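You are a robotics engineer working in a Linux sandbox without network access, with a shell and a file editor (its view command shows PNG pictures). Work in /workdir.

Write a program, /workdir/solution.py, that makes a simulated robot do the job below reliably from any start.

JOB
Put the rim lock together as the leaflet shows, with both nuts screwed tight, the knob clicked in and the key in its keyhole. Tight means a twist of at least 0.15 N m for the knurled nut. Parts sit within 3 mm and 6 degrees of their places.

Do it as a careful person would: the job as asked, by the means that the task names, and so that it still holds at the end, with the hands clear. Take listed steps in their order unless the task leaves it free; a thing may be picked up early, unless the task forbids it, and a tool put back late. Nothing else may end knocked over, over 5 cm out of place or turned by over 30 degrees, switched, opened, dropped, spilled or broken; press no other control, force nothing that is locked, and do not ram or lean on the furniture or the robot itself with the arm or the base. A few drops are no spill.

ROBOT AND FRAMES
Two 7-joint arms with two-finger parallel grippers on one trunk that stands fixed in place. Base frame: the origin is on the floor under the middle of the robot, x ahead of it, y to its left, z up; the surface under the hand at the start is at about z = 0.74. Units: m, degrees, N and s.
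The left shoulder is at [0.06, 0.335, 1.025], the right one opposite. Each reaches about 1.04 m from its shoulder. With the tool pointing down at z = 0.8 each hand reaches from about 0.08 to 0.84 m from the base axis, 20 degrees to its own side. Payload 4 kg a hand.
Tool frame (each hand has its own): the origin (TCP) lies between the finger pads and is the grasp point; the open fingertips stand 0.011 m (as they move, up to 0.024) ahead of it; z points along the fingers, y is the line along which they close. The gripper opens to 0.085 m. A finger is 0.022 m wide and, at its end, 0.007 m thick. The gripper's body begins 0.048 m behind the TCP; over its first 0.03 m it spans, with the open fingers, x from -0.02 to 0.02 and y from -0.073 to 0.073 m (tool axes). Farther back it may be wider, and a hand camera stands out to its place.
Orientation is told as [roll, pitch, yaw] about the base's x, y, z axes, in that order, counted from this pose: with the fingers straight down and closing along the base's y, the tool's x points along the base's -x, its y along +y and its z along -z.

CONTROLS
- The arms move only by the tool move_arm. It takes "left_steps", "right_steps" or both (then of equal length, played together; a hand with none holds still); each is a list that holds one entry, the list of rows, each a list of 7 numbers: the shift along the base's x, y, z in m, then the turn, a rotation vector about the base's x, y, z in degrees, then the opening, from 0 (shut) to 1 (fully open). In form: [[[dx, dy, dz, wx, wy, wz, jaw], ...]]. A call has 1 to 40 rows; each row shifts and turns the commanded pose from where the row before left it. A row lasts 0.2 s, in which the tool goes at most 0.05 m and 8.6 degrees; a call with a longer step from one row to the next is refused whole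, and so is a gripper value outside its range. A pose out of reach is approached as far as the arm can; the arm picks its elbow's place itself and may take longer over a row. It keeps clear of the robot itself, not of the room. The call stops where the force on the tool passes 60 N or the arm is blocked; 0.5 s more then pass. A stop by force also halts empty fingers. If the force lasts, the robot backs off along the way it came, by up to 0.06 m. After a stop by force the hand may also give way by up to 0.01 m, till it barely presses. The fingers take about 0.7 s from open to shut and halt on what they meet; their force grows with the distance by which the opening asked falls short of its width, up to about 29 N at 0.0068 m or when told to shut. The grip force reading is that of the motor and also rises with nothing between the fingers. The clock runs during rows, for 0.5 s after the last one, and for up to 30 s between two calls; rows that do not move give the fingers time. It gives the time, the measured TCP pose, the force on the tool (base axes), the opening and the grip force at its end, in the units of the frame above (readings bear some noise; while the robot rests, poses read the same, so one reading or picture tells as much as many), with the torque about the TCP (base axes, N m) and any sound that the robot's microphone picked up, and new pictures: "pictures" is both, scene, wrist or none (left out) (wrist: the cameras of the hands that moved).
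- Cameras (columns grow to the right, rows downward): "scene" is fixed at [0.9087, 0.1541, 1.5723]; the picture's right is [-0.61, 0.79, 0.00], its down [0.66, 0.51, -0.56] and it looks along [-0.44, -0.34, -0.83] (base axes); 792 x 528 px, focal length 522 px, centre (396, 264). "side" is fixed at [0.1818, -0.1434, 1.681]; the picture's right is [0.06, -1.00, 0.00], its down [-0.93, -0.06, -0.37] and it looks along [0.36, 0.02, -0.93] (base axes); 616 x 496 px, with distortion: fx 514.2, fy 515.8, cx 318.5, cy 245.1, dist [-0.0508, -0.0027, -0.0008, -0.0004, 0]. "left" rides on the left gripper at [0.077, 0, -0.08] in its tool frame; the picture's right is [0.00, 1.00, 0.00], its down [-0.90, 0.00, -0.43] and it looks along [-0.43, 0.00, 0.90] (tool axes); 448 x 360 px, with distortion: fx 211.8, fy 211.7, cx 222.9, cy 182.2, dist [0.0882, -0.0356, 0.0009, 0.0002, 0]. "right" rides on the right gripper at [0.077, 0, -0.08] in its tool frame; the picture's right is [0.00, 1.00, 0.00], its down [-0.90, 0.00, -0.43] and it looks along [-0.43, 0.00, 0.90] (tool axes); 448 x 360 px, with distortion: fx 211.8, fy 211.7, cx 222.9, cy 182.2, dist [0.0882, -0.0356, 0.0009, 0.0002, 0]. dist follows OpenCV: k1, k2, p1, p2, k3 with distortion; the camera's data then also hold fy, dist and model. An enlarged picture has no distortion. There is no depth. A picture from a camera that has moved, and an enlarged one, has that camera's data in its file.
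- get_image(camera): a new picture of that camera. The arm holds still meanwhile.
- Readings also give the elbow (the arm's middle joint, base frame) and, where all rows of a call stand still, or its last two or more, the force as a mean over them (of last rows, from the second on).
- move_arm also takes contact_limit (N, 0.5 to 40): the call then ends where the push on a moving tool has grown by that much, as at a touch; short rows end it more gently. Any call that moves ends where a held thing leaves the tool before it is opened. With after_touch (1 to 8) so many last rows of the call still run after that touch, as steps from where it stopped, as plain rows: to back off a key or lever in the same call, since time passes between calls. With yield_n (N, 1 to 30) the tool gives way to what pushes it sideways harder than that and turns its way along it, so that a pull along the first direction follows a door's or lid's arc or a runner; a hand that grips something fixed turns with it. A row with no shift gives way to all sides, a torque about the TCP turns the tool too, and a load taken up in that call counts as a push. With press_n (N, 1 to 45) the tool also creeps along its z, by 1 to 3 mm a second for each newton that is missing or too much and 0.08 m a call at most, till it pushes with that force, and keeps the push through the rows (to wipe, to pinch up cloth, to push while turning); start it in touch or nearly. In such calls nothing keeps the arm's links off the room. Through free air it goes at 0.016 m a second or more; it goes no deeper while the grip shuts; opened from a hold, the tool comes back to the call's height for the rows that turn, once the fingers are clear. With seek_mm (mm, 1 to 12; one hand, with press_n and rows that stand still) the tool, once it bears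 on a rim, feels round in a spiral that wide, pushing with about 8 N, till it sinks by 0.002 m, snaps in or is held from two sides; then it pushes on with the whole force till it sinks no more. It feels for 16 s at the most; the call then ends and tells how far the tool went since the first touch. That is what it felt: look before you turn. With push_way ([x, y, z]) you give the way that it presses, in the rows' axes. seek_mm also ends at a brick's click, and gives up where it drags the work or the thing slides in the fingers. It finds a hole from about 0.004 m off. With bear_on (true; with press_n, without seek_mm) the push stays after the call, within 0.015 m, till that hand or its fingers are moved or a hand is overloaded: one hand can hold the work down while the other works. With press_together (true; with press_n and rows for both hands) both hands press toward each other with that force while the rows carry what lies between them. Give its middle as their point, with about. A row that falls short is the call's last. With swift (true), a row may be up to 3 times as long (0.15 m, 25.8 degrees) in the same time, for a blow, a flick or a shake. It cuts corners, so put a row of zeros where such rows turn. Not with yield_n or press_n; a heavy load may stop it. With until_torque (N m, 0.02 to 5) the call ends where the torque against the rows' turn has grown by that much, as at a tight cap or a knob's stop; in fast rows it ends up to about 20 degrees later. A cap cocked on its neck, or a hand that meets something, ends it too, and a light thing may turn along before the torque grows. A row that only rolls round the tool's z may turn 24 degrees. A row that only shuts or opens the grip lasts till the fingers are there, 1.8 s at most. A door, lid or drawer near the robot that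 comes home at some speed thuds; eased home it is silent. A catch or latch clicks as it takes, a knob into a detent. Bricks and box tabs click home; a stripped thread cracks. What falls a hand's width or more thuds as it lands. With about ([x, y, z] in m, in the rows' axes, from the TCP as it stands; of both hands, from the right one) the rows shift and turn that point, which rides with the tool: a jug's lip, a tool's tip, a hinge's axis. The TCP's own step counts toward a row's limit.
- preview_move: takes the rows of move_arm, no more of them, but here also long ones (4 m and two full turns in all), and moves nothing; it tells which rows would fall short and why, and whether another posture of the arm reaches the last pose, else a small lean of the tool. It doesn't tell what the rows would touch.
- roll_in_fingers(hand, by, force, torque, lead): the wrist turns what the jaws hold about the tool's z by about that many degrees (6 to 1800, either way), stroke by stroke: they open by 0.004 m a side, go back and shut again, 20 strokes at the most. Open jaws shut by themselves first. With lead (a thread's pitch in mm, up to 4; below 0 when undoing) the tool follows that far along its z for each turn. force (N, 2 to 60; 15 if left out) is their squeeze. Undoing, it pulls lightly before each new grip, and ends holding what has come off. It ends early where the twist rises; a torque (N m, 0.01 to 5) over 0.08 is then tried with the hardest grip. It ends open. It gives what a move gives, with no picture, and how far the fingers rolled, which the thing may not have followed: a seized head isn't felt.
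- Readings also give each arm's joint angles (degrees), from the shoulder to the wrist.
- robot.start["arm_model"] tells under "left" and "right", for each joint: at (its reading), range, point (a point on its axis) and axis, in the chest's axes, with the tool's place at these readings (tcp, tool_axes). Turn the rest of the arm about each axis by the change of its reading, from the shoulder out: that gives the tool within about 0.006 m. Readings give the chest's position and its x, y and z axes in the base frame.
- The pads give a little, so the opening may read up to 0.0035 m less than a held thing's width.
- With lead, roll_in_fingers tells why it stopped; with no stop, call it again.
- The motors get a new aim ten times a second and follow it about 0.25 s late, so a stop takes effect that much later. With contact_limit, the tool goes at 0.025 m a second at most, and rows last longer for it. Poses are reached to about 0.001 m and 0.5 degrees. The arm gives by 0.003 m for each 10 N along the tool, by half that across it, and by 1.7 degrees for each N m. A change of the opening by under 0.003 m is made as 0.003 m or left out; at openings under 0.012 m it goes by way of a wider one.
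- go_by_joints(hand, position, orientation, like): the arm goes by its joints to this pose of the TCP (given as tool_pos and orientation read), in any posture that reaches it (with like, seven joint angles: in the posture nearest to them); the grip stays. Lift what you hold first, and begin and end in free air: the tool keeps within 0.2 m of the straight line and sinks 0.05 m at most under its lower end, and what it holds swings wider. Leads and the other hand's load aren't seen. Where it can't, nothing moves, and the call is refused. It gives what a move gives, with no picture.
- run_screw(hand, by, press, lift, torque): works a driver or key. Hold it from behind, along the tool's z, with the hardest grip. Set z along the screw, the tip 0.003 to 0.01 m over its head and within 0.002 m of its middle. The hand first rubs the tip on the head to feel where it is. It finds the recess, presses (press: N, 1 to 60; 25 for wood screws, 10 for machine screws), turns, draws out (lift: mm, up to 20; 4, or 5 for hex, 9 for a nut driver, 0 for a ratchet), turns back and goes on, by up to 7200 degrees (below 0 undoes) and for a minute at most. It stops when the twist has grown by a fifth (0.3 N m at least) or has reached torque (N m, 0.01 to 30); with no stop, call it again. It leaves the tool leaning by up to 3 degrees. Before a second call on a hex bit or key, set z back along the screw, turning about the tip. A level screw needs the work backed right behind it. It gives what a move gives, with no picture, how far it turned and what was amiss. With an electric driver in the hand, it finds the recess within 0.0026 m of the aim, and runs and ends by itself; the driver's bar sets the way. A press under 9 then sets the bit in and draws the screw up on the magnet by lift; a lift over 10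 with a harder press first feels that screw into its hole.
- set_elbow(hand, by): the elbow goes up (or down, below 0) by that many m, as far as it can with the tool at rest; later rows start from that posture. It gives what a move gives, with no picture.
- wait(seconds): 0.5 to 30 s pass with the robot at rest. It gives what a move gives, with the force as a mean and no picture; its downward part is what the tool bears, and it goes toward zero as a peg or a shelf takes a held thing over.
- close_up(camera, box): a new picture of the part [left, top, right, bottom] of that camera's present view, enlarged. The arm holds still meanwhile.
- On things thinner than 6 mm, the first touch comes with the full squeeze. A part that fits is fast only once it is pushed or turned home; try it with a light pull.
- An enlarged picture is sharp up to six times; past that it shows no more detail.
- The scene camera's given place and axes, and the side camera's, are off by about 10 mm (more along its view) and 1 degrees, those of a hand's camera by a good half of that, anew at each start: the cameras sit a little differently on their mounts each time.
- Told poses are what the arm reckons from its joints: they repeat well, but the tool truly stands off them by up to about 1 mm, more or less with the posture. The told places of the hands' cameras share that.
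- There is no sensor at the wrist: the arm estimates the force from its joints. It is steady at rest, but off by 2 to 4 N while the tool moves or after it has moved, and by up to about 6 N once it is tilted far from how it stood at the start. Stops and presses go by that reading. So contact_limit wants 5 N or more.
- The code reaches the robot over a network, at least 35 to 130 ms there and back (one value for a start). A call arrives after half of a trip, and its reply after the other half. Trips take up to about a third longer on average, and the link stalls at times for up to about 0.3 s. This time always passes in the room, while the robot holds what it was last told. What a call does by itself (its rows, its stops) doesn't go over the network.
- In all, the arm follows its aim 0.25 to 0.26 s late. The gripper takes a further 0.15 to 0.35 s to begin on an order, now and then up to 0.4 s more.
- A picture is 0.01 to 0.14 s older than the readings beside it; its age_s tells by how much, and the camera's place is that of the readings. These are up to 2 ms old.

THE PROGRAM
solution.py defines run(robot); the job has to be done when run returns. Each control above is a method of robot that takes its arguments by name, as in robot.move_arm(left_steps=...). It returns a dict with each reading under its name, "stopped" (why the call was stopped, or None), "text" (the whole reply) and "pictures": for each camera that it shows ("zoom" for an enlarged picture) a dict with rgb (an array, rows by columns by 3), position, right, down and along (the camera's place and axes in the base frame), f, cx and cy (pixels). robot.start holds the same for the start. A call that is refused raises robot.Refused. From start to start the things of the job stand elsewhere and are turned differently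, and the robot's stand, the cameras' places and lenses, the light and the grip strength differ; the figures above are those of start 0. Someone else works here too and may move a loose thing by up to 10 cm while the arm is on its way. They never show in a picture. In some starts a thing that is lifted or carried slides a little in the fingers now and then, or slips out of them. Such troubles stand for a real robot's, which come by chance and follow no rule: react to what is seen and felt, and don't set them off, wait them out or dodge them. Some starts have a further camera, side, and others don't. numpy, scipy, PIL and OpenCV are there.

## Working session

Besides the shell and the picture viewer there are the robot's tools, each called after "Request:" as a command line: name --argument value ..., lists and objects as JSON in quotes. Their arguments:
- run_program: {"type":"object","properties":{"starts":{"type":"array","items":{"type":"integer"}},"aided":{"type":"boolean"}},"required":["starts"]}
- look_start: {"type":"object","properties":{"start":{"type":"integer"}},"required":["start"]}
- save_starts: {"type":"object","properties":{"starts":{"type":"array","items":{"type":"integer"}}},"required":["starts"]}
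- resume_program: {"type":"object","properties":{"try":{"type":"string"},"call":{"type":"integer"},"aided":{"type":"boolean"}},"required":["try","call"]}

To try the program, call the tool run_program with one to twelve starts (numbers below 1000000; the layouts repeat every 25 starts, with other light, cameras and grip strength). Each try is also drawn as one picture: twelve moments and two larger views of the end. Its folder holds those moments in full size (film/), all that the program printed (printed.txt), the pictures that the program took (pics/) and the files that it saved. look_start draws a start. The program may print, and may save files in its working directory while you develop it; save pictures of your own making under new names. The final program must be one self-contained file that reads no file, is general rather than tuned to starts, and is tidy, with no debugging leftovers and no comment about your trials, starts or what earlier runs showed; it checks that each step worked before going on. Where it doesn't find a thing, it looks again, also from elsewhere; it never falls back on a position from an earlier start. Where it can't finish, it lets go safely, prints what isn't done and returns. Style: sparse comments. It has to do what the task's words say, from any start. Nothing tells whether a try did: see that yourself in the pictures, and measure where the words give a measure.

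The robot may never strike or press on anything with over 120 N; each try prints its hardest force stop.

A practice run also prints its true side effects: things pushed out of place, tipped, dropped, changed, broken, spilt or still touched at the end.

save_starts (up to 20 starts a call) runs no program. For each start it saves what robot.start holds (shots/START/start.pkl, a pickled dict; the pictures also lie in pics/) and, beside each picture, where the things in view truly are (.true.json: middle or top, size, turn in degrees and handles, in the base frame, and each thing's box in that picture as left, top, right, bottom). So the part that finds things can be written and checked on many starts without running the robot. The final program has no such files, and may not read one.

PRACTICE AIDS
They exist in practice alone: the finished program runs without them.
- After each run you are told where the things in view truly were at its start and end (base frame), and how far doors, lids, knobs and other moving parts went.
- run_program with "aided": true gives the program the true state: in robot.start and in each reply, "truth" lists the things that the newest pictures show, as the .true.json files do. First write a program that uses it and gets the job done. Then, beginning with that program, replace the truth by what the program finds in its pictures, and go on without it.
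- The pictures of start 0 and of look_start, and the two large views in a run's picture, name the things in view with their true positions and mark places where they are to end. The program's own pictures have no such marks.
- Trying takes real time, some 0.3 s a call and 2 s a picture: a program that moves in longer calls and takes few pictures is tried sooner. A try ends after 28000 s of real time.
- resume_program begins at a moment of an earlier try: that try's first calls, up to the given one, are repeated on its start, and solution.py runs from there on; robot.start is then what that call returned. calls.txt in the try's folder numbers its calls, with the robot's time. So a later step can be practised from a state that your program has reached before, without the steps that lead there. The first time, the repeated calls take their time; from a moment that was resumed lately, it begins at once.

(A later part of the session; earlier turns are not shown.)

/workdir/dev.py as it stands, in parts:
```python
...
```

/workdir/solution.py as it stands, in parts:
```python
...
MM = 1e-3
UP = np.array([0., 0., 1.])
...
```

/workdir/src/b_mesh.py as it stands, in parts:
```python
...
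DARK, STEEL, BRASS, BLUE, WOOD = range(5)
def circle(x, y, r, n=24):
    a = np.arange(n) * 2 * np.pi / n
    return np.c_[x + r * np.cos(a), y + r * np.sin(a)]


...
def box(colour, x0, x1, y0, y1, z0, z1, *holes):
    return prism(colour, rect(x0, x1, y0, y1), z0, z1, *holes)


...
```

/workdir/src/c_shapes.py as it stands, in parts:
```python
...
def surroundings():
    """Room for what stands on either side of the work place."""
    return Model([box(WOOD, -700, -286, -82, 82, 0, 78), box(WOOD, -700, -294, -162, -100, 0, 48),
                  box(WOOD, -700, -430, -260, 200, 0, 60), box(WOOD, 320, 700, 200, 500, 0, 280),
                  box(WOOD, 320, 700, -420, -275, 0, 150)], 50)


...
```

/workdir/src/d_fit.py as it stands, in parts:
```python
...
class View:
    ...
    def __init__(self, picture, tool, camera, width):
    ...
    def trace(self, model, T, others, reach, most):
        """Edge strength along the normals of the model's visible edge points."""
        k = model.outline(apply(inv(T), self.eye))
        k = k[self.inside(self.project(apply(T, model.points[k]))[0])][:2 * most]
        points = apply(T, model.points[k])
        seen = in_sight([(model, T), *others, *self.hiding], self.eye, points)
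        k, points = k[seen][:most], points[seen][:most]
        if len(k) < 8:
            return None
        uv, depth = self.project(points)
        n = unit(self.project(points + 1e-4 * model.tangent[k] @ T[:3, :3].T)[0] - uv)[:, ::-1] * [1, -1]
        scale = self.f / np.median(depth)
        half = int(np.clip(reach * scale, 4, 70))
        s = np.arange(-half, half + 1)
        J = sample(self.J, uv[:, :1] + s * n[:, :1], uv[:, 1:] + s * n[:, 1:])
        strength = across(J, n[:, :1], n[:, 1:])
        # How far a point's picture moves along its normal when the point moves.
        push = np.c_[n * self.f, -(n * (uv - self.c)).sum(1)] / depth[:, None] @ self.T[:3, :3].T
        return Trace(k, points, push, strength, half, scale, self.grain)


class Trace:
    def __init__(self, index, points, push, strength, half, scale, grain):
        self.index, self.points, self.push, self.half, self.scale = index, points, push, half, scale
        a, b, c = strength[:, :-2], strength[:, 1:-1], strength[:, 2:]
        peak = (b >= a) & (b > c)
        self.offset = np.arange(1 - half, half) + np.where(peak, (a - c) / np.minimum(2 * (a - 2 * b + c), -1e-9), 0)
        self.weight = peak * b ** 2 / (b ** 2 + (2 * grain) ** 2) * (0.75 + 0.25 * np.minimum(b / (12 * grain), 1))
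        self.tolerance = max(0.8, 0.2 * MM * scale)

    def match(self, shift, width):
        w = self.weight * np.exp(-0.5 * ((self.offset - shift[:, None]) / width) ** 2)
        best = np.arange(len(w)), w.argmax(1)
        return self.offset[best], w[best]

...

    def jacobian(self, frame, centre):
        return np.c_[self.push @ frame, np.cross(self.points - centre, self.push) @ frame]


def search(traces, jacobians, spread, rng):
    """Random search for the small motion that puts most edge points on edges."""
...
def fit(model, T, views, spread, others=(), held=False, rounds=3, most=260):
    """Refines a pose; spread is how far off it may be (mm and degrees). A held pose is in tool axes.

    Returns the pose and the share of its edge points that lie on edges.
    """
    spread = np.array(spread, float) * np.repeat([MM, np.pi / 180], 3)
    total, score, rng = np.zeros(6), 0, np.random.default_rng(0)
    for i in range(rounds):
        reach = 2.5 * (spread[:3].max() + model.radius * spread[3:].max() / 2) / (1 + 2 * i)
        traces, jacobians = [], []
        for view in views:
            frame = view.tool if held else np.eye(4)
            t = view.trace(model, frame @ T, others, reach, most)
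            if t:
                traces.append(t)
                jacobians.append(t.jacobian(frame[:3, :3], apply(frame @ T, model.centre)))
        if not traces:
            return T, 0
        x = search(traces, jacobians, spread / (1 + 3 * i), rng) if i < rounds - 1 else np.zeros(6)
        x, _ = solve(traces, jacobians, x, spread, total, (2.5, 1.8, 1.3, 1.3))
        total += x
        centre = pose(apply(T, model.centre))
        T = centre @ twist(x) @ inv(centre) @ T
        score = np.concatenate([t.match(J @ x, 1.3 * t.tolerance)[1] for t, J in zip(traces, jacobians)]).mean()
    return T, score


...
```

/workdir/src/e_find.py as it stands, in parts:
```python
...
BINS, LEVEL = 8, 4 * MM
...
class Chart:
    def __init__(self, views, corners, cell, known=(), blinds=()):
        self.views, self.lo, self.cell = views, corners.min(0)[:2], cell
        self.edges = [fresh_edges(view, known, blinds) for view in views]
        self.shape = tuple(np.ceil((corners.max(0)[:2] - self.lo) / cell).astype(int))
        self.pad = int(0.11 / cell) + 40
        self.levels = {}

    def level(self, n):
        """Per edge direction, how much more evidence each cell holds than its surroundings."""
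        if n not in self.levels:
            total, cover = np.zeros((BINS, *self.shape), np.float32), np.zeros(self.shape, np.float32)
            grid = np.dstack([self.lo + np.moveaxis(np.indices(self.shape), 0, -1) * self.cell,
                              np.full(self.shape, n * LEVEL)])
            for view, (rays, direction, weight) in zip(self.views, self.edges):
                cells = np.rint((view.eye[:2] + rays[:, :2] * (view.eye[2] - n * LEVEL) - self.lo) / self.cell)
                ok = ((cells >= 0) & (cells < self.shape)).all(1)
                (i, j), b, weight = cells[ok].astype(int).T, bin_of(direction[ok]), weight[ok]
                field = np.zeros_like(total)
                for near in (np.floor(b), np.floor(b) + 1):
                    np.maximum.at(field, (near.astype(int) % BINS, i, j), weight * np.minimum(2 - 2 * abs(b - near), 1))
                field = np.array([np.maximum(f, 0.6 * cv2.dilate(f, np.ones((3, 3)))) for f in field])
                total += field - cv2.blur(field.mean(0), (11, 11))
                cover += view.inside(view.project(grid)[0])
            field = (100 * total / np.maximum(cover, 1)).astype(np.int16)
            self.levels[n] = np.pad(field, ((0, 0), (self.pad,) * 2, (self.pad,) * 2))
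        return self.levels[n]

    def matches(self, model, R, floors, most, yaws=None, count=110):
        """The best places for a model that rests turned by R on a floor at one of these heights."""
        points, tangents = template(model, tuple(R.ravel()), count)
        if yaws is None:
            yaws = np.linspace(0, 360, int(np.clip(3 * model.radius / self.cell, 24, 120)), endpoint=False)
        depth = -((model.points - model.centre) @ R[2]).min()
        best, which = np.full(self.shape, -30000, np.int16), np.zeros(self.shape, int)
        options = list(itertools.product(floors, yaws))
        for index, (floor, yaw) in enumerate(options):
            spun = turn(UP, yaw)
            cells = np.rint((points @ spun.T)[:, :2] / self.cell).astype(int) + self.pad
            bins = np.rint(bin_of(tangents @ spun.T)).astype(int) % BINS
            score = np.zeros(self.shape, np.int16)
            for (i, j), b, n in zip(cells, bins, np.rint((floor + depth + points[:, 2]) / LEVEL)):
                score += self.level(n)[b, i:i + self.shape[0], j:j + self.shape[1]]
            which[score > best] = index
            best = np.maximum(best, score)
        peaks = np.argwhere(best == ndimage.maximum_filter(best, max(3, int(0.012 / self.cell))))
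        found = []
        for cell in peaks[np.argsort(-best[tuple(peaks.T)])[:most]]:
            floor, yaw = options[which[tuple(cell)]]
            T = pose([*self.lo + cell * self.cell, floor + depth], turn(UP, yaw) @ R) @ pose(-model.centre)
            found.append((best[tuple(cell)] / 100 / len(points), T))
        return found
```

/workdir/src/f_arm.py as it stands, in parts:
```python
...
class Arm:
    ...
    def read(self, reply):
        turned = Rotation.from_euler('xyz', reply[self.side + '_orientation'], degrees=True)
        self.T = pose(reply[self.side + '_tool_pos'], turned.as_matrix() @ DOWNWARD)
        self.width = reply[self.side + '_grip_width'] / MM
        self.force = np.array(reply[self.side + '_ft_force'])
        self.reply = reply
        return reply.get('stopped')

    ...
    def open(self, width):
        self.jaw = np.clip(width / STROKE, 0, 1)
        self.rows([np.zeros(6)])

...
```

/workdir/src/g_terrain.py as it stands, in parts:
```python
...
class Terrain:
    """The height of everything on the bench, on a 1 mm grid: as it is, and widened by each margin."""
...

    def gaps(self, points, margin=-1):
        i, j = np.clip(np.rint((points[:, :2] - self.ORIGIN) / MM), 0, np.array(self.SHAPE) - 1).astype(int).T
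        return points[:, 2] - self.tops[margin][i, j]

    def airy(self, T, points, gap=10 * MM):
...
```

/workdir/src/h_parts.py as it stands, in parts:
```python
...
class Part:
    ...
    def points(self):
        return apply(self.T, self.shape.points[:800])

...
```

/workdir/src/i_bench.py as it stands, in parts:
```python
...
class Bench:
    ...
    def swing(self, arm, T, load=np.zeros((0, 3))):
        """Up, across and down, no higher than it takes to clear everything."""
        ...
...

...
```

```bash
        for u in 0, -120, 120:
            views = views + [self.overlook(self.spot(u, 170), 0.37, 0.2, 3)]
            chart = Chart(views, np.array([self.spot(-380, 100), self.spot(380, 320)]), 3 * MM)
            (_, T), = chart.matches(model, np.eye(3), [BENCH + 3 * MM], 1, heading(self.case) + np.arange(-14, 15), 300)
            T, score = fit(model, T, views, (3, 3, 0.5, 0.3, 0.3, 0.7))
            LOG('leaflet',round(score,2),apply(inv(self.case),T[:3,3])*1e3,heading(inv(self.case)@T))  # dev
            if score > 0.4:
                return [(leaflet_room(), pose([*T[:2, 3], BENCH], turn(UP, heading(T))))]
        return [(leaflet_room(), self.case @ at(u, 125)) for u in (-100, 100)]

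    def sweep(self):
        return [self.overlook(self.spot(u, v), 0.37, 0.165, 4)
                for u, v in ((190, -150), (190, 60), (0, -150), (-190, -150), (-190, 60), (0, 60))]

    def get_bearings(self):
        for arm in self.arms:
            arm.swing_to(arm.home)
        self.case = self.find_case()
        self.terrain = Terrain([(Model([box(WOOD, -700, 700, -420, 500, 0, 85)], 50), self.case)]
                               + [(leaflet_room(), self.case @ at(u, 115)) for u in (-100, 100, 500)], BENCH)
        self.calibrate()
        views = self.sweep()
        self.blinds = self.find_leaflet([views[1], *views[4:]]) + [(surroundings(), self.case)]
        self.fixtures = [(self.case_shape, self.case)]
        for model, u in (lever_board_shape(), -175), (key_board_shape(), 165.3):
            T, score = fit(model, self.case @ at(u), views, (1.5, 1.5, 0.2, 0.1, 0.1, 0.5))
            LOG('board',round(score,2),untwist(inv(self.case)@T)*np.repeat([1e3,57.3],3))  # dev
            self.fixtures.append((model, T))
        levers, keys = (T for _, T in self.fixtures[1:])
        holders = {'brass lever': levers @ at(-28, -38, 17), 'blued lever': levers @ at(-28, 0, 17),
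                   'door key': keys @ at(25.7, 26, 7.6) @ pose(R=turn(Y, 4))}
        for part in self.parts:
            part.T = holders.get(part.name)
        self.survey(views)

    def survey(self, views, region=None):
        """Checks the loose parts against these views, and searches them for those that are not where they were."""
        if region is None:
            region = np.array([self.spot(u, v) for u in (-300, 340) for v in (-270, 220)])
        for part in self.parts:
            if part.T is not None and not part.placed:
                showing = [v for v in views if v.inside(v.project(part.points)[0]).mean() > 0.9]
                if showing:
                    T, score = fit(part.shape, part.T, showing, (1.5, 1.5, 0.7, 1, 1, 2), self.near(part))
                    LOG(' check',part.name,round(score,2),(apply(T,part.shape.centre)-part.centre)*1e3)  # dev
                    part.T = T if score > 0.38 else None
        for part in sorted(self.parts, key=lambda p: -p.shape.radius - (p.name == 'knurled nut') * 0.01):
            if part.T is None:
                chart = Chart(views, region, 1.25 * MM, self.bodies(), self.blinds)
                T, score = self.search(part, chart, part.rests[:3])
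                if score < 0.5 and len(part.rests) > 3:
                    T, score = max((T, score), self.search(part, chart, part.rests[3:]), key=lambda f: f[1])
                LOG(' found',part.name,round(score,2),*([apply(inv(self.case)@T,part.shape.centre)*1e3,'up',T[2,:3]] if score else []))  # dev
                part.T = T if score > 0.38 else None
        for v in views:DUMP('survey',v,self)  # dev
        self.map()

    def search(self, part, chart, rests, most=3):
        """The pose in which the part best explains the chart's edges."""
        model, others = part.shape, self.bodies(part)
        taken = [p.centre for p in self.parts if p is not part and p.T is not None and not p.placed]

        def judge(T, spread=(1.5, 1.5, 2, 4, 4, 4)):
            centre = apply(T, model.centre)
            near = [(m, P) for m, P in others if np.linalg.norm(apply(P, m.centre) - centre) < m.radius + 0.08]
            T, score = fit(model, T, chart.views, spread, near, most=160)
            return T, score * (not any(np.linalg.norm(centre - c) < 8 * MM for c in taken)) * hue(model, T, chart.views)

        floors = BENCH + np.array([0, 8, 15]) * MM
        fits = [judge(T) for rest in rests for _, T in chart.matches(model, swing(rest, UP), floors, most)]
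        best = max(fits, key=lambda f: f[1], default=(None, 0))
        if best[1]:
            best = max([best] + [judge(best[0] @ A) for A in part.alikes], key=lambda f: f[1])
        return best

    def close_looks(self, part):
        """Two near views of the part from unlike directions."""
        views, others = [], self.near(part)
        samples = part.points[:40] + UP * MM
        for _ in range(2):
            options = []
            for arm in self.arms if not views else [arm]:
                poses, costs, lines = arm.vantages(part.centre, 0.16 + part.shape.radius, (0, 15, 28, 40))
                for line in np.unique(lines.round(6), axis=0):
                    same = np.abs(lines - line).max(1) < 1e-5
                    costs[same] += 4 * (1 - in_sight(others, part.centre - 0.2 * line, samples).mean())
                if views:
                    costs += 5 * np.maximum(0.8 - np.linalg.norm(lines - unit(part.centre - views[0].eye), axis=1), 0)
                options += [(cost + 0.4 * arm.parked, arm, T) for cost, T in zip(costs, poses)]
            arm = self.go_to_see(options)
            views.append(arm.photo(around(part.points, 12 * MM), 3))
        return views

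    def inspect(self, part):
        """Measures how the part lies; false if it is not where it was thought to be."""
        views, model, others = self.close_looks(part), part.shape, self.near(part)
        middle = pose(part.centre)
        leans = [middle @ pose(R=turn(axis, a)) @ inv(middle) @ part.T for axis in (X, Y) for a in (-18, 18)]
        fits = [fit(model, T, views, (2, 2, 2, 5, 5, 5), others, rounds=4) for T in [part.T] + leans]
        T, score = max(fits, key=lambda f: f[1])
        if score < 0.62:
            chart = Chart(views, around(part.points, 0.02), 0.8 * MM, others, self.blinds)
            found, _ = self.search(part, chart, part.rests, 2)
            if found is not None:
                T, score = max((T, score), fit(model, found, views, (1, 1, 1, 4, 4, 4), others), key=lambda f: f[1])
        T, score = max([(T, score)] + [fit(model, T @ A, views, (1, 1, 1, 3, 3, 5), others) for A in part.alikes],
                       key=lambda f: f[1])
        score *= hue(model, T, views)
        LOG(' inspect',part.name,round(score,2),np.round([f[1] for f in fits],2),apply(inv(self.case)@T,model.centre)*1e3,'moved',(apply(T,model.centre)-part.centre)*1e3,'up',T[2,:3])  # dev
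        part.T = T
        for v in views:DUMP('inspect '+part.name,v,self)  # dev
        return score > 0.45

    def locate(self, part):
        """Looks where the part was last, then around there, then everywhere."""
        last = None if part.T is None else part.centre * [1, 1, 0] + UP * BENCH
        for attempt in range(4):
            if part.T is not None and self.inspect(part):
                return self.map()
            part.T = None
            if attempt == 0 and last is not None:
                self.survey([self.overlook(last + shift, 0.36, 0.17, 4) for shift in (0.04 * Y, -0.04 * Y)],
                            around(last, 0.18))
            elif attempt < 3:
                self.survey(self.sweep())
        raise Trouble(f'the {part.name} was not found')


E
rm src/h_bench.py
cat >> src/d_fit.py <<'E'
def hue(model, T, views):
    """Near one if the model's brass and blued faces have their colours in the pictures, less if not."""
    right = []
    for view in views:
        uv = view.project(apply(T, 0.9 * model.points[:150] + 0.1 * model.centre))[0]
        uv = uv[view.inside(uv)]
        if len(uv):
            colours = cast([(model, T)], view.eye, view.rays(uv))[1]
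            r, _, b = sample(view.rgb, uv[:, :1], uv[:, 1:])[:, 0].T.astype(float)
            right += [*((r > 1.3 * b) | (r > 190))[colours == BRASS], *(b > 1.1 * r)[colours == BLUE]]
    return min(1, 0.4 + 1.5 * np.mean(right)) if right else 1


E
cat > devhook.py <<'E'
import pickle as _pk, time as _time
np.set_printoptions(precision=2,suppress=True,linewidth=220)
_N=[0]
def LOG(*a):print('%4.0f'%_time.process_time(),*a,flush=True)
def DUMP(tag,view,bench=None,**extra):
    _N[0]+=1
    if bench is not None:extra.update(case=bench.case,poses=[p.T for p in bench.parts])
    _pk.dump(dict(tag=tag,png=cv2.imencode('.png',view.rgb)[1],f=view.f,c=view.c,tool=view.tool,camera=inv(view.tool)@view.T,width=view.width,**extra),open('v%03d.pkl'%_N[0],'wb'))
    if tag!='survey':print('       [v%03d %s]'%(_N[0],tag))
E
cat >> dev.py <<'E'
def LOG(*a):print(*a,flush=True)
def DUMP(*a,**k):pass
class FakeRobot:
    def __init__(s,k):s.start=pickle.load(open(f'/workdir/shots/{k}/start.pkl','rb'))
E
cat > tmp/t.py <<'E'
from dev import *
import time
from truths import truth
out={}
for s in map(int,sys.argv[1:]):
    V,C=survey(s);t0=time.time();print('start',s)
    b=Bench(FakeRobot(s));b.case=C;b.find_case=lambda:C;b.calibrate=lambda:0
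    for a in b.arms:a.swing_to=lambda T:0
    b.sweep=lambda:[V[i] for i in (4,5,3,0,1,2)];b.overlook=lambda *a:V[6]
    b.get_bearings()
    for p in b.parts:
        tr=[np.array(t['centre']) for t in truth(s) if t['name']==p.name]
        e=9 if p.T is None else min([np.linalg.norm(p.centre-c) for c in tr]+[.999])
        if e>.004:print('  !!',p.name,round(e*1e3))
    print('%.1f'%(time.time()-t0))
    pickle.dump((C,[T for _,T in b.fixtures],b.blinds[0][1],[p.T for p in b.parts]),open(f'data/lay{s}.pkl','wb'))
E
export OMP_NUM_THREADS=1 OPENBLAS_NUM_THREADS=1; ./py tmp/t.py 0 1 2 3 4 5 > tmp/o1 2>&1 & ./py tmp/t.py 6 7 8 9 10 11 > tmp/o2 2>&1; wait; cat tmp/o1 tmp/o2 | grep -v '^board\| check' | cut -c1-110
```

```text
start 0
leaflet 0.68 [  2.116 209.061   2.411] -4.225079768625178
 found lock cover 0.77 [-141.212 -177.661    6.683] up [-0.007 -0.001  1.   ]
 found latch bolt 0.81 [ 213.207 -158.356    7.297] up [-0.01   0.009  1.   ]
 found dead bolt 0.72 [  52.797 -186.247    6.661] up [ 0.006 -0.027  1.   ]
 found door knob 0.59 [-146.05   138.071   13.778] up [0.893 0.334 0.301]
 found knurled nut 0.73 [183.628 124.636  10.615] up [0.127 0.063 0.99 ]
 found knurled nut 0.7 [ -18.782 -114.132    6.372] up [0.014 0.01  1.   ]
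 found latch spring 0.63 [ 45.49  110.6     5.585] up [-0.722  0.691 -0.031]
 found follower 0.68 [ 74.914 -95.074  10.47 ] up [0.011 0.014 1.   ]
  !! knurled nut 5
41.8
start 1
leaflet 0.69 [-52.023 202.866   4.016] -1.4363756294642533
 found lock cover 0.68 [ -18.887 -147.674    7.555] up [ 0.004 -0.02   1.   ]
 found latch bolt 0.77 [ 158.63  -122.534    7.612] up [-0.015 -0.     1.   ]
 found dead bolt 0.73 [-247.924 -189.719    6.435] up [-0.024  0.038  0.999]
 found door knob 0.64 [ 98.806 -14.134  15.485] up [0.918 0.241 0.314]
 found knurled nut 0.6 [-52.479 115.894   7.255] up [-0.001 -0.041  0.999]
 found knurled nut 0.52 [ 27.455 142.002   8.118] up [-0.056  0.02  -0.998]
 found latch spring 0.62 [-243.235  127.21    28.767] up [-0.128 -0.207  0.97 ]
 found follower 0.53 [-153.493 -126.904   11.053] up [0.014 0.003 1.   ]
  !! latch spring 28
39.9
start 2
leaflet 0.68 [  3.1   189.789   4.842] -3.482384407734406
 found lock cover 0.58 [-188.822 -155.309    6.444] up [ 0.034 -0.029  0.999]
 found latch bolt 0.65 [  54.966 -167.011    6.368] up [ 0.005 -0.053  0.999]
 found dead bolt 0.68 [ 160.968 -159.578    4.733] up [ 0.006 -0.021  1.   ]
 found door knob 0.54 [-60.136 105.192  15.872] up [ 0.953 -0.     0.303]
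 found knurled nut 0.6 [197.349  98.544   5.784] up [ 0.009 -0.003  1.   ]
 found knurled nut 0.56 [ 264.366 -159.567   11.809] up [ 0.983 -0.003 -0.185]
 found latch spring 0.53 [-145.29   -33.081   16.775] up [-1.    -0.005 -0.021]
 found follower 0.59 [ 45.391 103.587  10.478] up [-0.021  0.004  1.   ]
  !! knurled nut 199
43.5
start 3
leaflet 0.77 [-31.54  201.649   5.229] -8.045092544527131
 found lock cover 0.82 [-194.429 -168.477    6.667] up [0.006 0.014 1.   ]
 found latch bolt 0.71 [-11.442 -85.581   7.421] up [ 0.002 -0.017  1.   ]
 found dead bolt 0.59 [226.272 -92.717   6.335] up [0.022 0.037 0.999]
 found door knob 0.64 [-161.264  130.897   13.881] up [0.937 0.175 0.303]
 found knurled nut 0.7 [117.769  53.876  15.994] up [-0.012 -0.032  0.999]
 found knurled nut 0.69 [ 106.391 -177.578    6.239] up [-0.038  0.007  0.999]
 found latch spring 0.73 [-225.755  122.651    5.251] up [-0.706 -0.708 -0.018]
 found follower 0.77 [-27.246 135.076   9.812] up [0.009 0.008 1.   ]
40.7
start 4
leaflet 0.63 [-93.615 181.322   4.382] 0.6497426236542503
 found lock cover 0.67 [ -89.235 -153.915    7.323] up [-0.002  0.008  1.   ]
 found latch bolt 0.66 [ 204.597 -141.407    8.742] up [0.017 0.022 1.   ]
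 found dead bolt 0.62 [192.283 114.314   6.498] up [ 0.017 -0.009  1.   ]
 found door knob 0.5 [-16.697 130.898  14.723] up [0.864 0.401 0.304]
 found knurled nut 0.56 [263.914  27.069  13.113] up [ 0.983 -0.004 -0.184]
 found knurled nut 0.55 [263.947 101.156  12.948] up [ 0.983 -0.002 -0.186]
 found latch spring 0.56 [-244.055   52.41    32.42 ] up [ 0.005 -0.156  0.988]
 found follower 0.6 [-135.907   48.967   19.596] up [0.009 0.064 0.998]
  !! latch spring 31
  !! knurled nut 192
  !! knurled nut 251
37.8
start 5
leaflet 0.7 [-95.894 137.057   4.835] 3.9346224557059526
 found lock cover 0.76 [-208.964 -152.681    6.592] up [ 0.033 -0.042  0.999]
 found latch bolt 0.75 [ 262.911 -179.062    7.165] up [-0.017 -0.015  1.   ]
 found dead bolt 0.7 [ 116.05  -177.728    5.184] up [ 0.008 -0.031  0.999]
 found door knob 0.63 [-20.251 -55.482  47.303] up [0.004 0.004 1.   ]
 found knurled nut 0.68 [ 107.473 -100.17     5.584] up [-0.004 -0.015  1.   ]
 found knurled nut 0.6 [-132.769   55.653   13.396] up [-0.022 -0.016  1.   ]
 found latch spring 0.64 [122.019 -34.798  12.343] up [-1.    -0.003 -0.025]
 found follower 0.69 [-60.971  84.818   7.613] up [-0.953 -0.302  0.031]
41.4
start 6
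leaflet 0.68 [ 18.898 171.973   5.104] 3.6377484779173708
 found lock cover 0.62 [-200.351 -152.204    5.766] up [-0.01  -0.007  1.   ]
 found latch bolt 0.69 [ 24.558 119.544   6.669] up [-0.011 -0.134  0.991]
 found dead bolt 0.7 [ -40.572 -166.353    6.426] up [ 0.018 -0.008  1.   ]
 found door knob 0.59 [213.327 119.412  12.778] up [ 0.927 -0.205  0.316]
 found knurled nut 0.6 [-104.284  109.544    6.159] up [-0.019 -0.038  0.999]
 found knurled nut 0.57 [ 263.167 -156.53    20.812] up [ 0.982 -0.001 -0.189]
 found latch spring 0.49 [-246.996  116.752    4.81 ] up [-0.007 -1.    -0.016]
 found follower 0.6 [ 113.096 -141.256    9.987] up [0.033 0.016 0.999]
  !! knurled nut 108
40.3
start 7
leaflet 0.42 [-92.252 169.789   4.06 ] -4.4384755183468725
 found lock cover 0.74 [-203.491 -156.571    5.754] up [0.005 0.009 1.   ]
 found latch bolt 0.68 [272.844  73.329  19.7  ] up [-0.034  0.978  0.208]
 found dead bolt 0.72 [ 133.161 -141.707    6.252] up [0.015 0.    1.   ]
 found door knob 0.5 [77.869 99.098 16.405] up [0.946 0.048 0.321]
 found knurled nut 0.79 [ 211.072 -223.297    6.505] up [-0.002  0.16   0.987]
 found knurled nut 0.55 [ 265.403 -226.758   13.04 ] up [ 0.982 -0.007 -0.19 ]
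 found latch spring 0.65 [-109.366  -80.324    4.846] up [-1.    -0.001  0.023]
 found follower 0.74 [-19.331 105.556  15.394] up [0.003 0.003 1.   ]
  !! latch bolt 332
  !! follower 5
  !! knurled nut 56
42.6
start 8
leaflet 0.65 [ -7.328 209.709   3.212] -0.5375852964289988
 found lock cover 0.78 [-204.927 -162.378    6.291] up [-0.002 -0.     1.   ]
 found latch bolt 0.59 [ 228.158 -139.311    6.597] up [-0.019  0.05   0.999]
 found dead bolt 0.64 [  -8.812 -122.509    6.507] up [0.008 0.017 1.   ]
 found door knob 0.57 [-142.506  136.648   15.002] up [0.876 0.386 0.291]
 found knurled nut 0.64 [ 166.82  -108.254    7.104] up [ 0.052 -0.114  0.992]
 found knurled nut 0.63 [ 264.056 -155.344   13.326] up [ 0.983 -0.001 -0.186]
 found latch spring 0.58 [ -79.368 -123.947    6.215] up [-1.     0.013  0.012]
 found follower 0.7 [ -83.942 -178.624   10.165] up [-0.007  0.003  1.   ]
  !! knurled nut 108
43.5
start 9
leaflet 0.7 [ -1.504 201.64    3.22 ] 6.115488980170396
 found lock cover 0.8 [-155.953 -153.234    7.462] up [-0.006 -0.002  1.   ]
 found latch bolt 0.78 [ 183.033 -140.775    7.073] up [0.006 0.02  1.   ]
 found dead bolt 0.76 [  46.755 -176.672    6.454] up [0.005 0.026 1.   ]
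 found door knob 0.57 [  4.293 -81.84   15.667] up [0.951 0.058 0.304]
 found knurled nut 0.71 [138.045 115.259   6.821] up [-0.039 -0.022  0.999]
 found knurled nut 0.46 [264.003 128.143  12.395] up [ 0.987 -0.002 -0.163]
 found latch spring 0.56 [-262.278  -98.743    9.94 ] up [-0.723 -0.688 -0.054]
 found follower 0.75 [-251.971  -30.2     10.486] up [-0.001  0.002  1.   ]
  !! latch spring 5
  !! knurled nut 126
41.4
start 10
leaflet 0.64 [-20.123 199.769   2.821] 1.094933768495208
 found lock cover 0.62 [-145.864 -186.596    4.026] up [-0.015  0.002  1.   ]
 found latch bolt 0.51 [79.336 97.558 11.275] up [-0.021  0.004  1.   ]
 found dead bolt 0.66 [ 101.357 -181.987    6.557] up [ 0.014 -0.013  1.   ]
 found door knob 0.53 [-92.647  53.914  14.441] up [0.942 0.167 0.291]
 found knurled nut 0.68 [ 182.484 -138.961   10.784] up [0.001 0.002 1.   ]
 found knurled nut 0.58 [  13.996 -220.024    6.535] up [-0.028  0.081  0.996]
 found latch spring 0.61 [-226.923   89.851    8.3  ] up [-0.999 -0.019 -0.027]
 found follower 0.57 [-16.536 137.442   8.68 ] up [0.014 0.006 1.   ]
  !! latch spring 4
  !! latch bolt 4
  !! follower 10
  !! knurled nut 4
37.9
start 11
leaflet 0.57 [-41.246 141.932   3.756] 0.14367324559498518
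 found lock cover 0.8 [-158.262 -169.187    7.029] up [-0.004 -0.003  1.   ]
 found latch bolt 0.73 [ 175.03  -152.022    8.908] up [0.019 0.008 1.   ]
 found dead bolt 0.73 [  52.729 -140.337    6.757] up [0.005 0.042 0.999]
 found door knob 0.6 [-62.744  98.814  14.717] up [0.936 0.127 0.327]
 found knurled nut 0.61 [ 264.263 -161.827   12.707] up [ 0.982 -0.005 -0.19 ]
 found knurled nut 0.61 [262.167 143.663  21.625] up [ 0.982  0.003 -0.19 ]
 found latch spring 0.55 [96.225 49.095  4.587] up [-0.998  0.015 -0.06 ]
 found follower 0.66 [  64.716 -240.706   10.387] up [-0.013  0.004  1.   ]
  !! knurled nut 290
  !! knurled nut 185
39.6
```

```bash
cd /workdir; python3 - <<'E'
p='src/c_shapes.py';s=open(p).read()
s=s.replace('''    """Room for what stands on either side of the work place."""''','''    """Room for what stands on either side of the work place, and the bench's edges."""''')
s=s.replace("box(WOOD, 320, 700, -420, -275, 0, 150)], 50)","box(WOOD, 320, 700, -420, -275, 0, 150), box(WOOD, 258, 273, -260, 400, -1, 0),\n                  box(WOOD, -700, 320, -420, -257, -1, 0)], 50)")
open(p,'w').write(s)

p='src/d_fit.py';s=open(p).read()
s=s.replace("return Trace(k, points, push, strength, half, scale, self.grain)","return Trace(k, points, push, strength, half, scale, self.grain, n)")
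s=s.replace('''    def __init__(self, index, points, push, strength, half, scale, grain):
        self.index, self.points, self.push, self.half, self.scale = index, points, push, half, scale
''','''    def __init__(self, index, points, push, strength, half, scale, grain, normals):
        self.index = index  # dev
        self.points, self.push, self.half, self.normals = points, push, half, normals
''')
s=s.replace('''    def jacobian(self, frame, centre):''','''    def score(self, shift):
        """The share of points on edges, in the direction where that is least."""
        w = self.match(shift, 1.3 * self.tolerance)[1]
        facing = (self.normals @ circle(0, 0, 1, 16)[:8].T) ** 4
        return (w @ facing / (facing.sum(0) + 2)).min() / 2 + w.mean() / 2

    def jacobian(self, frame, centre):''')
s=s.replace("score = np.concatenate([t.match(J @ x, 1.3 * t.tolerance)[1] for t, J in zip(traces, jacobians)]).mean()","score = np.average([t.score(J @ x) for t, J in zip(traces, jacobians)], weights=[len(J) for J in jacobians])")
s=s.replace("((r > 1.3 * b) | (r > 190))","((r > 1.7 * b) | (r > 190))")
open(p,'w').write(s)

p='src/e_find.py';s=open(p).read()
s=s.replace('''        self.levels = {}
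''','''        self.levels = {}
        self.grid = self.lo + np.moveaxis(np.indices(self.shape), 0, -1) * cell
        self.ground = Terrain(known, BENCH).height(self.grid) if known else np.full(self.shape, np.inf)
''')
s=s.replace('''            grid = np.dstack([self.lo + np.moveaxis(np.indices(self.shape), 0, -1) * self.cell,
                              np.full(self.shape, n * LEVEL)])
''','''            grid = np.dstack([self.grid, np.full(self.shape, n * LEVEL)])
''')
s=s.replace('''            score = np.zeros(self.shape, np.int16)
''','''            score = starts[floor].copy()
''')
s=s.replace('''        options = list(itertools.product(floors, yaws))
''','''        options = list(itertools.product(floors, yaws))
        starts = {floor: np.where(self.ground < floor - 4 * MM, -10000, 0).astype(np.int16) for floor in floors}
''')
open(p,'w').write(s)

p='src/g_terrain.py';s=open(p).read()
s=s.replace('''    def gaps(self, points, margin=-1):
        i, j = np.clip(np.rint((points[:, :2] - self.ORIGIN) / MM), 0, np.array(self.SHAPE) - 1).astype(int).T
        return points[:, 2] - self.tops[margin][i, j]
''','''    def height(self, points, margin=-1):
        cells = np.clip(np.rint((points[..., :2] - self.ORIGIN) / MM), 0, np.array(self.SHAPE) - 1).astype(int)
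        return self.tops[margin][cells[..., 0], cells[..., 1]]

    def gaps(self, points, margin=-1):
        return points[:, 2] - self.height(points, margin)
''')
open(p,'w').write(s)

p='src/i_bench.py';s=open(p).read()
s=s.replace('''                T, score = self.search(part, chart, part.rests[:3])
                if score < 0.5 and len(part.rests) > 3:
                    T, score = max((T, score), self.search(part, chart, part.rests[3:]), key=lambda f: f[1])
''','''                T, score = self.search(part, chart, 4, 0.5)
''')
s=s.replace("def search(self, part, chart, rests, most=3):","def search(self, part, chart, most, enough):")
s=s.replace('''        fits = [judge(T) for rest in rests for _, T in chart.matches(model, swing(rest, UP), floors, most)]
        best = max(fits, key=lambda f: f[1], default=(None, 0))
        if best[1]:
            best = max([best] + [judge(best[0] @ A) for A in part.alikes], key=lambda f: f[1])
        return best
''','''        best = None, 0
        for k, rest in enumerate(part.rests):
            fits = [judge(T) for _, T in chart.matches(model, swing(rest, UP), floors, most)]
            first, _ = max(fits, key=lambda f: f[1])
            T, score = max(fits + [judge(first @ A) for A in part.alikes], key=lambda f: f[1])
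            LOG('      ',k,np.round([f[1] for f in fits],2),round(score,2))  # dev
            best = max(best, (T, score * (0.9 if k else 1)), key=lambda f: f[1])
            if best[1] > enough:
                break
        return best
''')
s=s.replace("self.search(part, chart, part.rests, 2)","self.search(part, chart, 2, 0.62)")
s=s.replace('''        def judge(T, spread=(1.5, 1.5, 2, 4, 4, 4)):''','''        def judge(T):''').replace("chart.views, spread, near, most=160","chart.views, (1.5, 1.5, 1.5, 3, 3, 4), near, most=160")
open(p,'w').write(s)
E
export OMP_NUM_THREADS=1 OPENBLAS_NUM_THREADS=1; ./py tmp/t.py 0 1 2 3 4 5 > tmp/o1 2>&1 & ./py tmp/t.py 6 7 8 9 10 11 > tmp/o2 2>&1; wait; cat tmp/o1 tmp/o2 | grep -v '^board\| check' | awk '/^       /{s=s $0; next} /found/{print substr($0,8,22) s; s=""; next} {print substr($0,1,30)}' | sed 's/  */ /g' | grep -v 'cover\|dead'
```

```text
start 0
leaflet 0.56 [ 2.116 209.061 
latch bolt 0.77 [ 213. 0 [0.77 0.28 0.2 0.17] 0.77
door knob 0.55 [-146.0 0 [0.52 0.09 0.09 0.17] 0.55
knurled nut 0.8 [183.5 0 [0.8 0.68 0.1 0.12] 0.8
knurled nut 0.68 [ -18 0 [0.68 0.1 0.12 0.17] 0.68
latch spring 0.57 [ 45 0 [0.48 0.21 0.12 0.27] 0.57
follower 0.64 [ 74.912 0 [0.64 0.46 0.41 0.52] 0.64
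27.1
start 1
leaflet 0.66 [-52.023 202.866 
latch bolt 0.69 [ 158. 0 [0.69 0.33 0.15 0.08] 0.69
door knob 0.59 [ 98.92 0 [0.59 0.05 0.06 0.05] 0.59
knurled nut 0.61 [ 27. 0 [0.61 0.57 0.15 0.13] 0.61
knurled nut 0.57 [-52. 0 [0.57 0.15 0.13 0.17] 0.57
latch spring 0.49 [-25 0 [0.45 0.18 0.19 0.12] 0.49 1 [0.26 0.24 0.28 0.37] 0.51
follower 0.52 [-153.38 0 [0.52 0.42 0.19 0.11] 0.52
28.1
start 2
leaflet 0.52 [ 3.1 189.789 
latch bolt 0.58 [ 54. 0 [0.58 0.16 0.21 0.12] 0.58
door knob 0.49 [-60.13 0 [0.49 0.05 0.11 0.12] 0.49 1 [0.08 0.06 0.12 0.08] 0.12 2 [0.16 0.12 0.18 0.14] 0.19
knurled nut 0.57 [197. 0 [0.57 0.38 0.09 0.12] 0.57
knurled nut 0.38 [ 91. 0 [0.38 0.09 0.12 0.11] 0.38 1 [0.03 0.06 0.04 0.21] 0.21 2 [0.3 0.25 0.12 0.08] 0.3
latch spring 0.41 [-14 0 [0.37 0.2 0.16 0.24] 0.41 1 [0.33 0.27 0.15 0.23] 0.41
follower 0.54 [ 45.392 0 [0.54 0.51 0.53 0.49] 0.54
36.3
start 3
leaflet 0.6 [-31.54 201.649 
latch bolt 0.59 [-11.4 0 [0.59 0.32 0.3 0.21] 0.59
door knob 0.6 [-161.32 0 [0.6 0.08 0.12 0.06] 0.6
knurled nut 0.66 [ 106 0 [0.66 0.65 0.14 0.18] 0.66
knurled nut 0.65 [117. 0 [0.65 0.14 0.18 0.14] 0.65
latch spring 0.64 [-22 0 [0.56 0.21 0.3 0.2 ] 0.64
follower 0.73 [-27.246 0 [0.73 0.54 0.58 0.63] 0.73
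29.1
start 4
leaflet 0.53 [-93.615 181.322 
latch bolt 0.61 [ 204. 0 [0.61 0.12 0.12 0.11] 0.61
door knob 0.49 [-16.66 0 [0.47 0.06 0.11 0.05] 0.49 1 [0.16 0.06 0.09 0.04] 0.17 2 [0.14 0.18 0.16 0.19] 0.2
knurled nut 0.45 [ 129 0 [0.44 0.45 0.11 0.19] 0.45 1 [0.05 0.05 0.05 0.09] 0.09 2 [0.3 0.32 0.16 0.08] 0.32
knurled nut 0.44 [ 53 0 [0.44 0.11 0.19 0. ] 0.44 1 [0.05 0.05 0.05 0.03] 0.05 2 [0.3 0.16 0.08 0.21] 0.3
latch spring 0.42 [-25 0 [0.35 0.26 0.22 0.28] 0.42 1 [0.41 0.42 0.29 0.16] 0.46
follower 0.57 [-135.90 0 [0.55 0.57 0.11 0.18] 0.57
36.6
start 5
leaflet 0.56 [-95.894 137.057 
latch bolt 0.69 [ 262. 0 [0.69 0.24 0.18 0.16] 0.69
door knob 0.52 [-20.23 0 [0.07 0.09 0.09 0.11] 0.12 1 [0.57 0.07 0.11 0.08] 0.58
knurled nut 0.64 [ 107 0 [0.64 0.54 0.14 0.11] 0.64
knurled nut 0.54 [-132 0 [0.54 0.14 0.11 0.15] 0.54
latch spring 0.58 [122 0 [0.13 0.53 0.22 0.16] 0.58
follower 0.52 [-58.602 0 [0.22 0.16 0.24 0.16] 0.24 1 [0.3 0.5 0.2 0.17] 0.57
 !! follower 6
33.4
start 6
leaflet 0.56 [ 18.898 171.973 
latch bolt 0.58 [ 24.5 0 [0.58 0.13 0.09 0.09] 0.58
door knob 0.53 [213.29 0 [0.47 0.19 0.3 0.28] 0.53
knurled nut 0.66 [ 157 0 [0.66 0.57 0.1 0.08] 0.66
knurled nut 0.57 [-104 0 [0.57 0.1 0.08 0.18] 0.57
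latch spring 0.44 [-24 0 [0.32 0.29 0. 0.23] 0.44 1 [0.17 0.29 0. 0.15] 0.32
follower 0.56 [ 112.98 0 [0.46 0.56 0.45 0.11] 0.56
28.9
start 7
leaflet 0.35 [-92.252 169.789 
leaflet 0.37 [-92.416 169.796 
leaflet 0.39 [-92.493 169.736 
latch bolt 0.57 [ 11. 0 [0.57 0.12 0.11 0.19] 0.57
door knob 0.49 [77.894 0 [0.49 0.11 0.09 0.16] 0.49 1 [0.14 0.2 0.08 0.18] 0.21 2 [0.3 0.15 0.19 0.1 ] 0.34
knurled nut 0.75 [ 211 0 [0.75 0.49 0.29 0.14] 0.75
knurled nut 0.49 [ 88. 0 [0.49 0.29 0.14 0.13] 0.49 1 [0.32 0.11 0.09 0.12] 0.32 2 [0.31 0.31 0.11 0.09] 0.31
latch spring 0.55 [-10 0 [0.48 0.24 0.29 0.23] 0.55
follower 0.74 [-19.402 0 [0.74 0.65 0.59 0.12] 0.74
40.9
start 8
leaflet 0.55 [ -7.328 209.709 
latch bolt 0.56 [ 228. 0 [0.56 0.31 0.12 0.21] 0.56
door knob 0.53 [-142.5 0 [0.51 0.12 0.05 0.11] 0.53
knurled nut 0.56 [ 166 0 [0.5 0.56 0.12 0.11] 0.56
knurled nut 0.5 [ 97.1 0 [0.5 0.12 0.11 0.1 ] 0.5
latch spring 0.52 [ -8 0 [0.48 0.21 0.21 0.17] 0.52
follower 0.64 [ -83.94 0 [0.42 0.48 0.48 0.11] 0.64
29.0
start 9
leaflet 0.59 [ -1.504 201.64 
latch bolt 0.66 [ 183. 0 [0.66 0.2 0.34 0.05] 0.66
door knob 0.48 [ 4.29 0 [0.48 0.05 0.07 0.06] 0.48 1 [0.2 0.16 0.1 0.09] 0.2 2 [0.2 0.2 0.28 0.21] 0.29
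knurled nut 0.68 [138. 0 [0.68 0.42 0.17 0.1 ] 0.68
knurled nut 0.42 [75.1 0 [0.42 0.17 0.1 0.14] 0.42 1 [0.38 0.14 0.12 0.15] 0.38 2 [0.34 0.38 0.12 0.12] 0.38
latch spring 0.57 [-26 0 [0.5 0.25 0.12 0.25] 0.57
follower 0.72 [-251.97 0 [0.72 0.44 0.59 0.42] 0.72
35.6
start 10
leaflet 0.61 [-20.123 199.769 
latch bolt 0.44 [77.68 0 [0.44 0.13 0.27 0.09] 0.44 1 [0.1 0.1 0.2 0.04] 0.2 2 [0.09 0.16 0.3 0.11] 0.3 3 [0.32 0.06 0.15 0.06] 0.32
door knob 0.46 [-92.64 0 [0.46 0.15 0.16 0.1 ] 0.46 1 [0.16 0.16 0.08 0.14] 0.2 2 [0.17 0.24 0.2 0.11] 0.28
knurled nut 0.65 [ 182 0 [0.65 0.54 0.26 0.1 ] 0.65
knurled nut 0.54 [ 13 0 [0.54 0.26 0.1 0.09] 0.54
latch spring 0.62 [-22 0 [0.51 0.14 0.34 0.34] 0.62
follower 0.55 [-16.519 0 [0.54 0.55 0.08 0.14] 0.55
 !! follower 9
34.9
start 11
leaflet 0.49 [-41.246 141.932 
latch bolt 0.61 [ 175. 0 [0.61 0.16 0.32 0.09] 0.61
door knob 0.57 [-62.66 0 [0.56 0.14 0.04 0.04] 0.57
knurled nut 0.69 [ -26 0 [0.69 0.48 0.13 0.15] 0.69
knurled nut 0.48 [83.3 0 [0.48 0.13 0.26 0.15] 0.48 1 [0.07 0.1 0.09 0.05] 0.1 2 [0.31 0.31 0.25 0.13] 0.31
latch spring 0.46 [96. 0 [0.43 0.24 0.28 0.26] 0.46 1 [0.27 0.29 0.18 0.34] 0.41
follower 0.62 [ 64.70 0 [0.62 0.46 0.56 0.1 ] 0.62
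34.1
```

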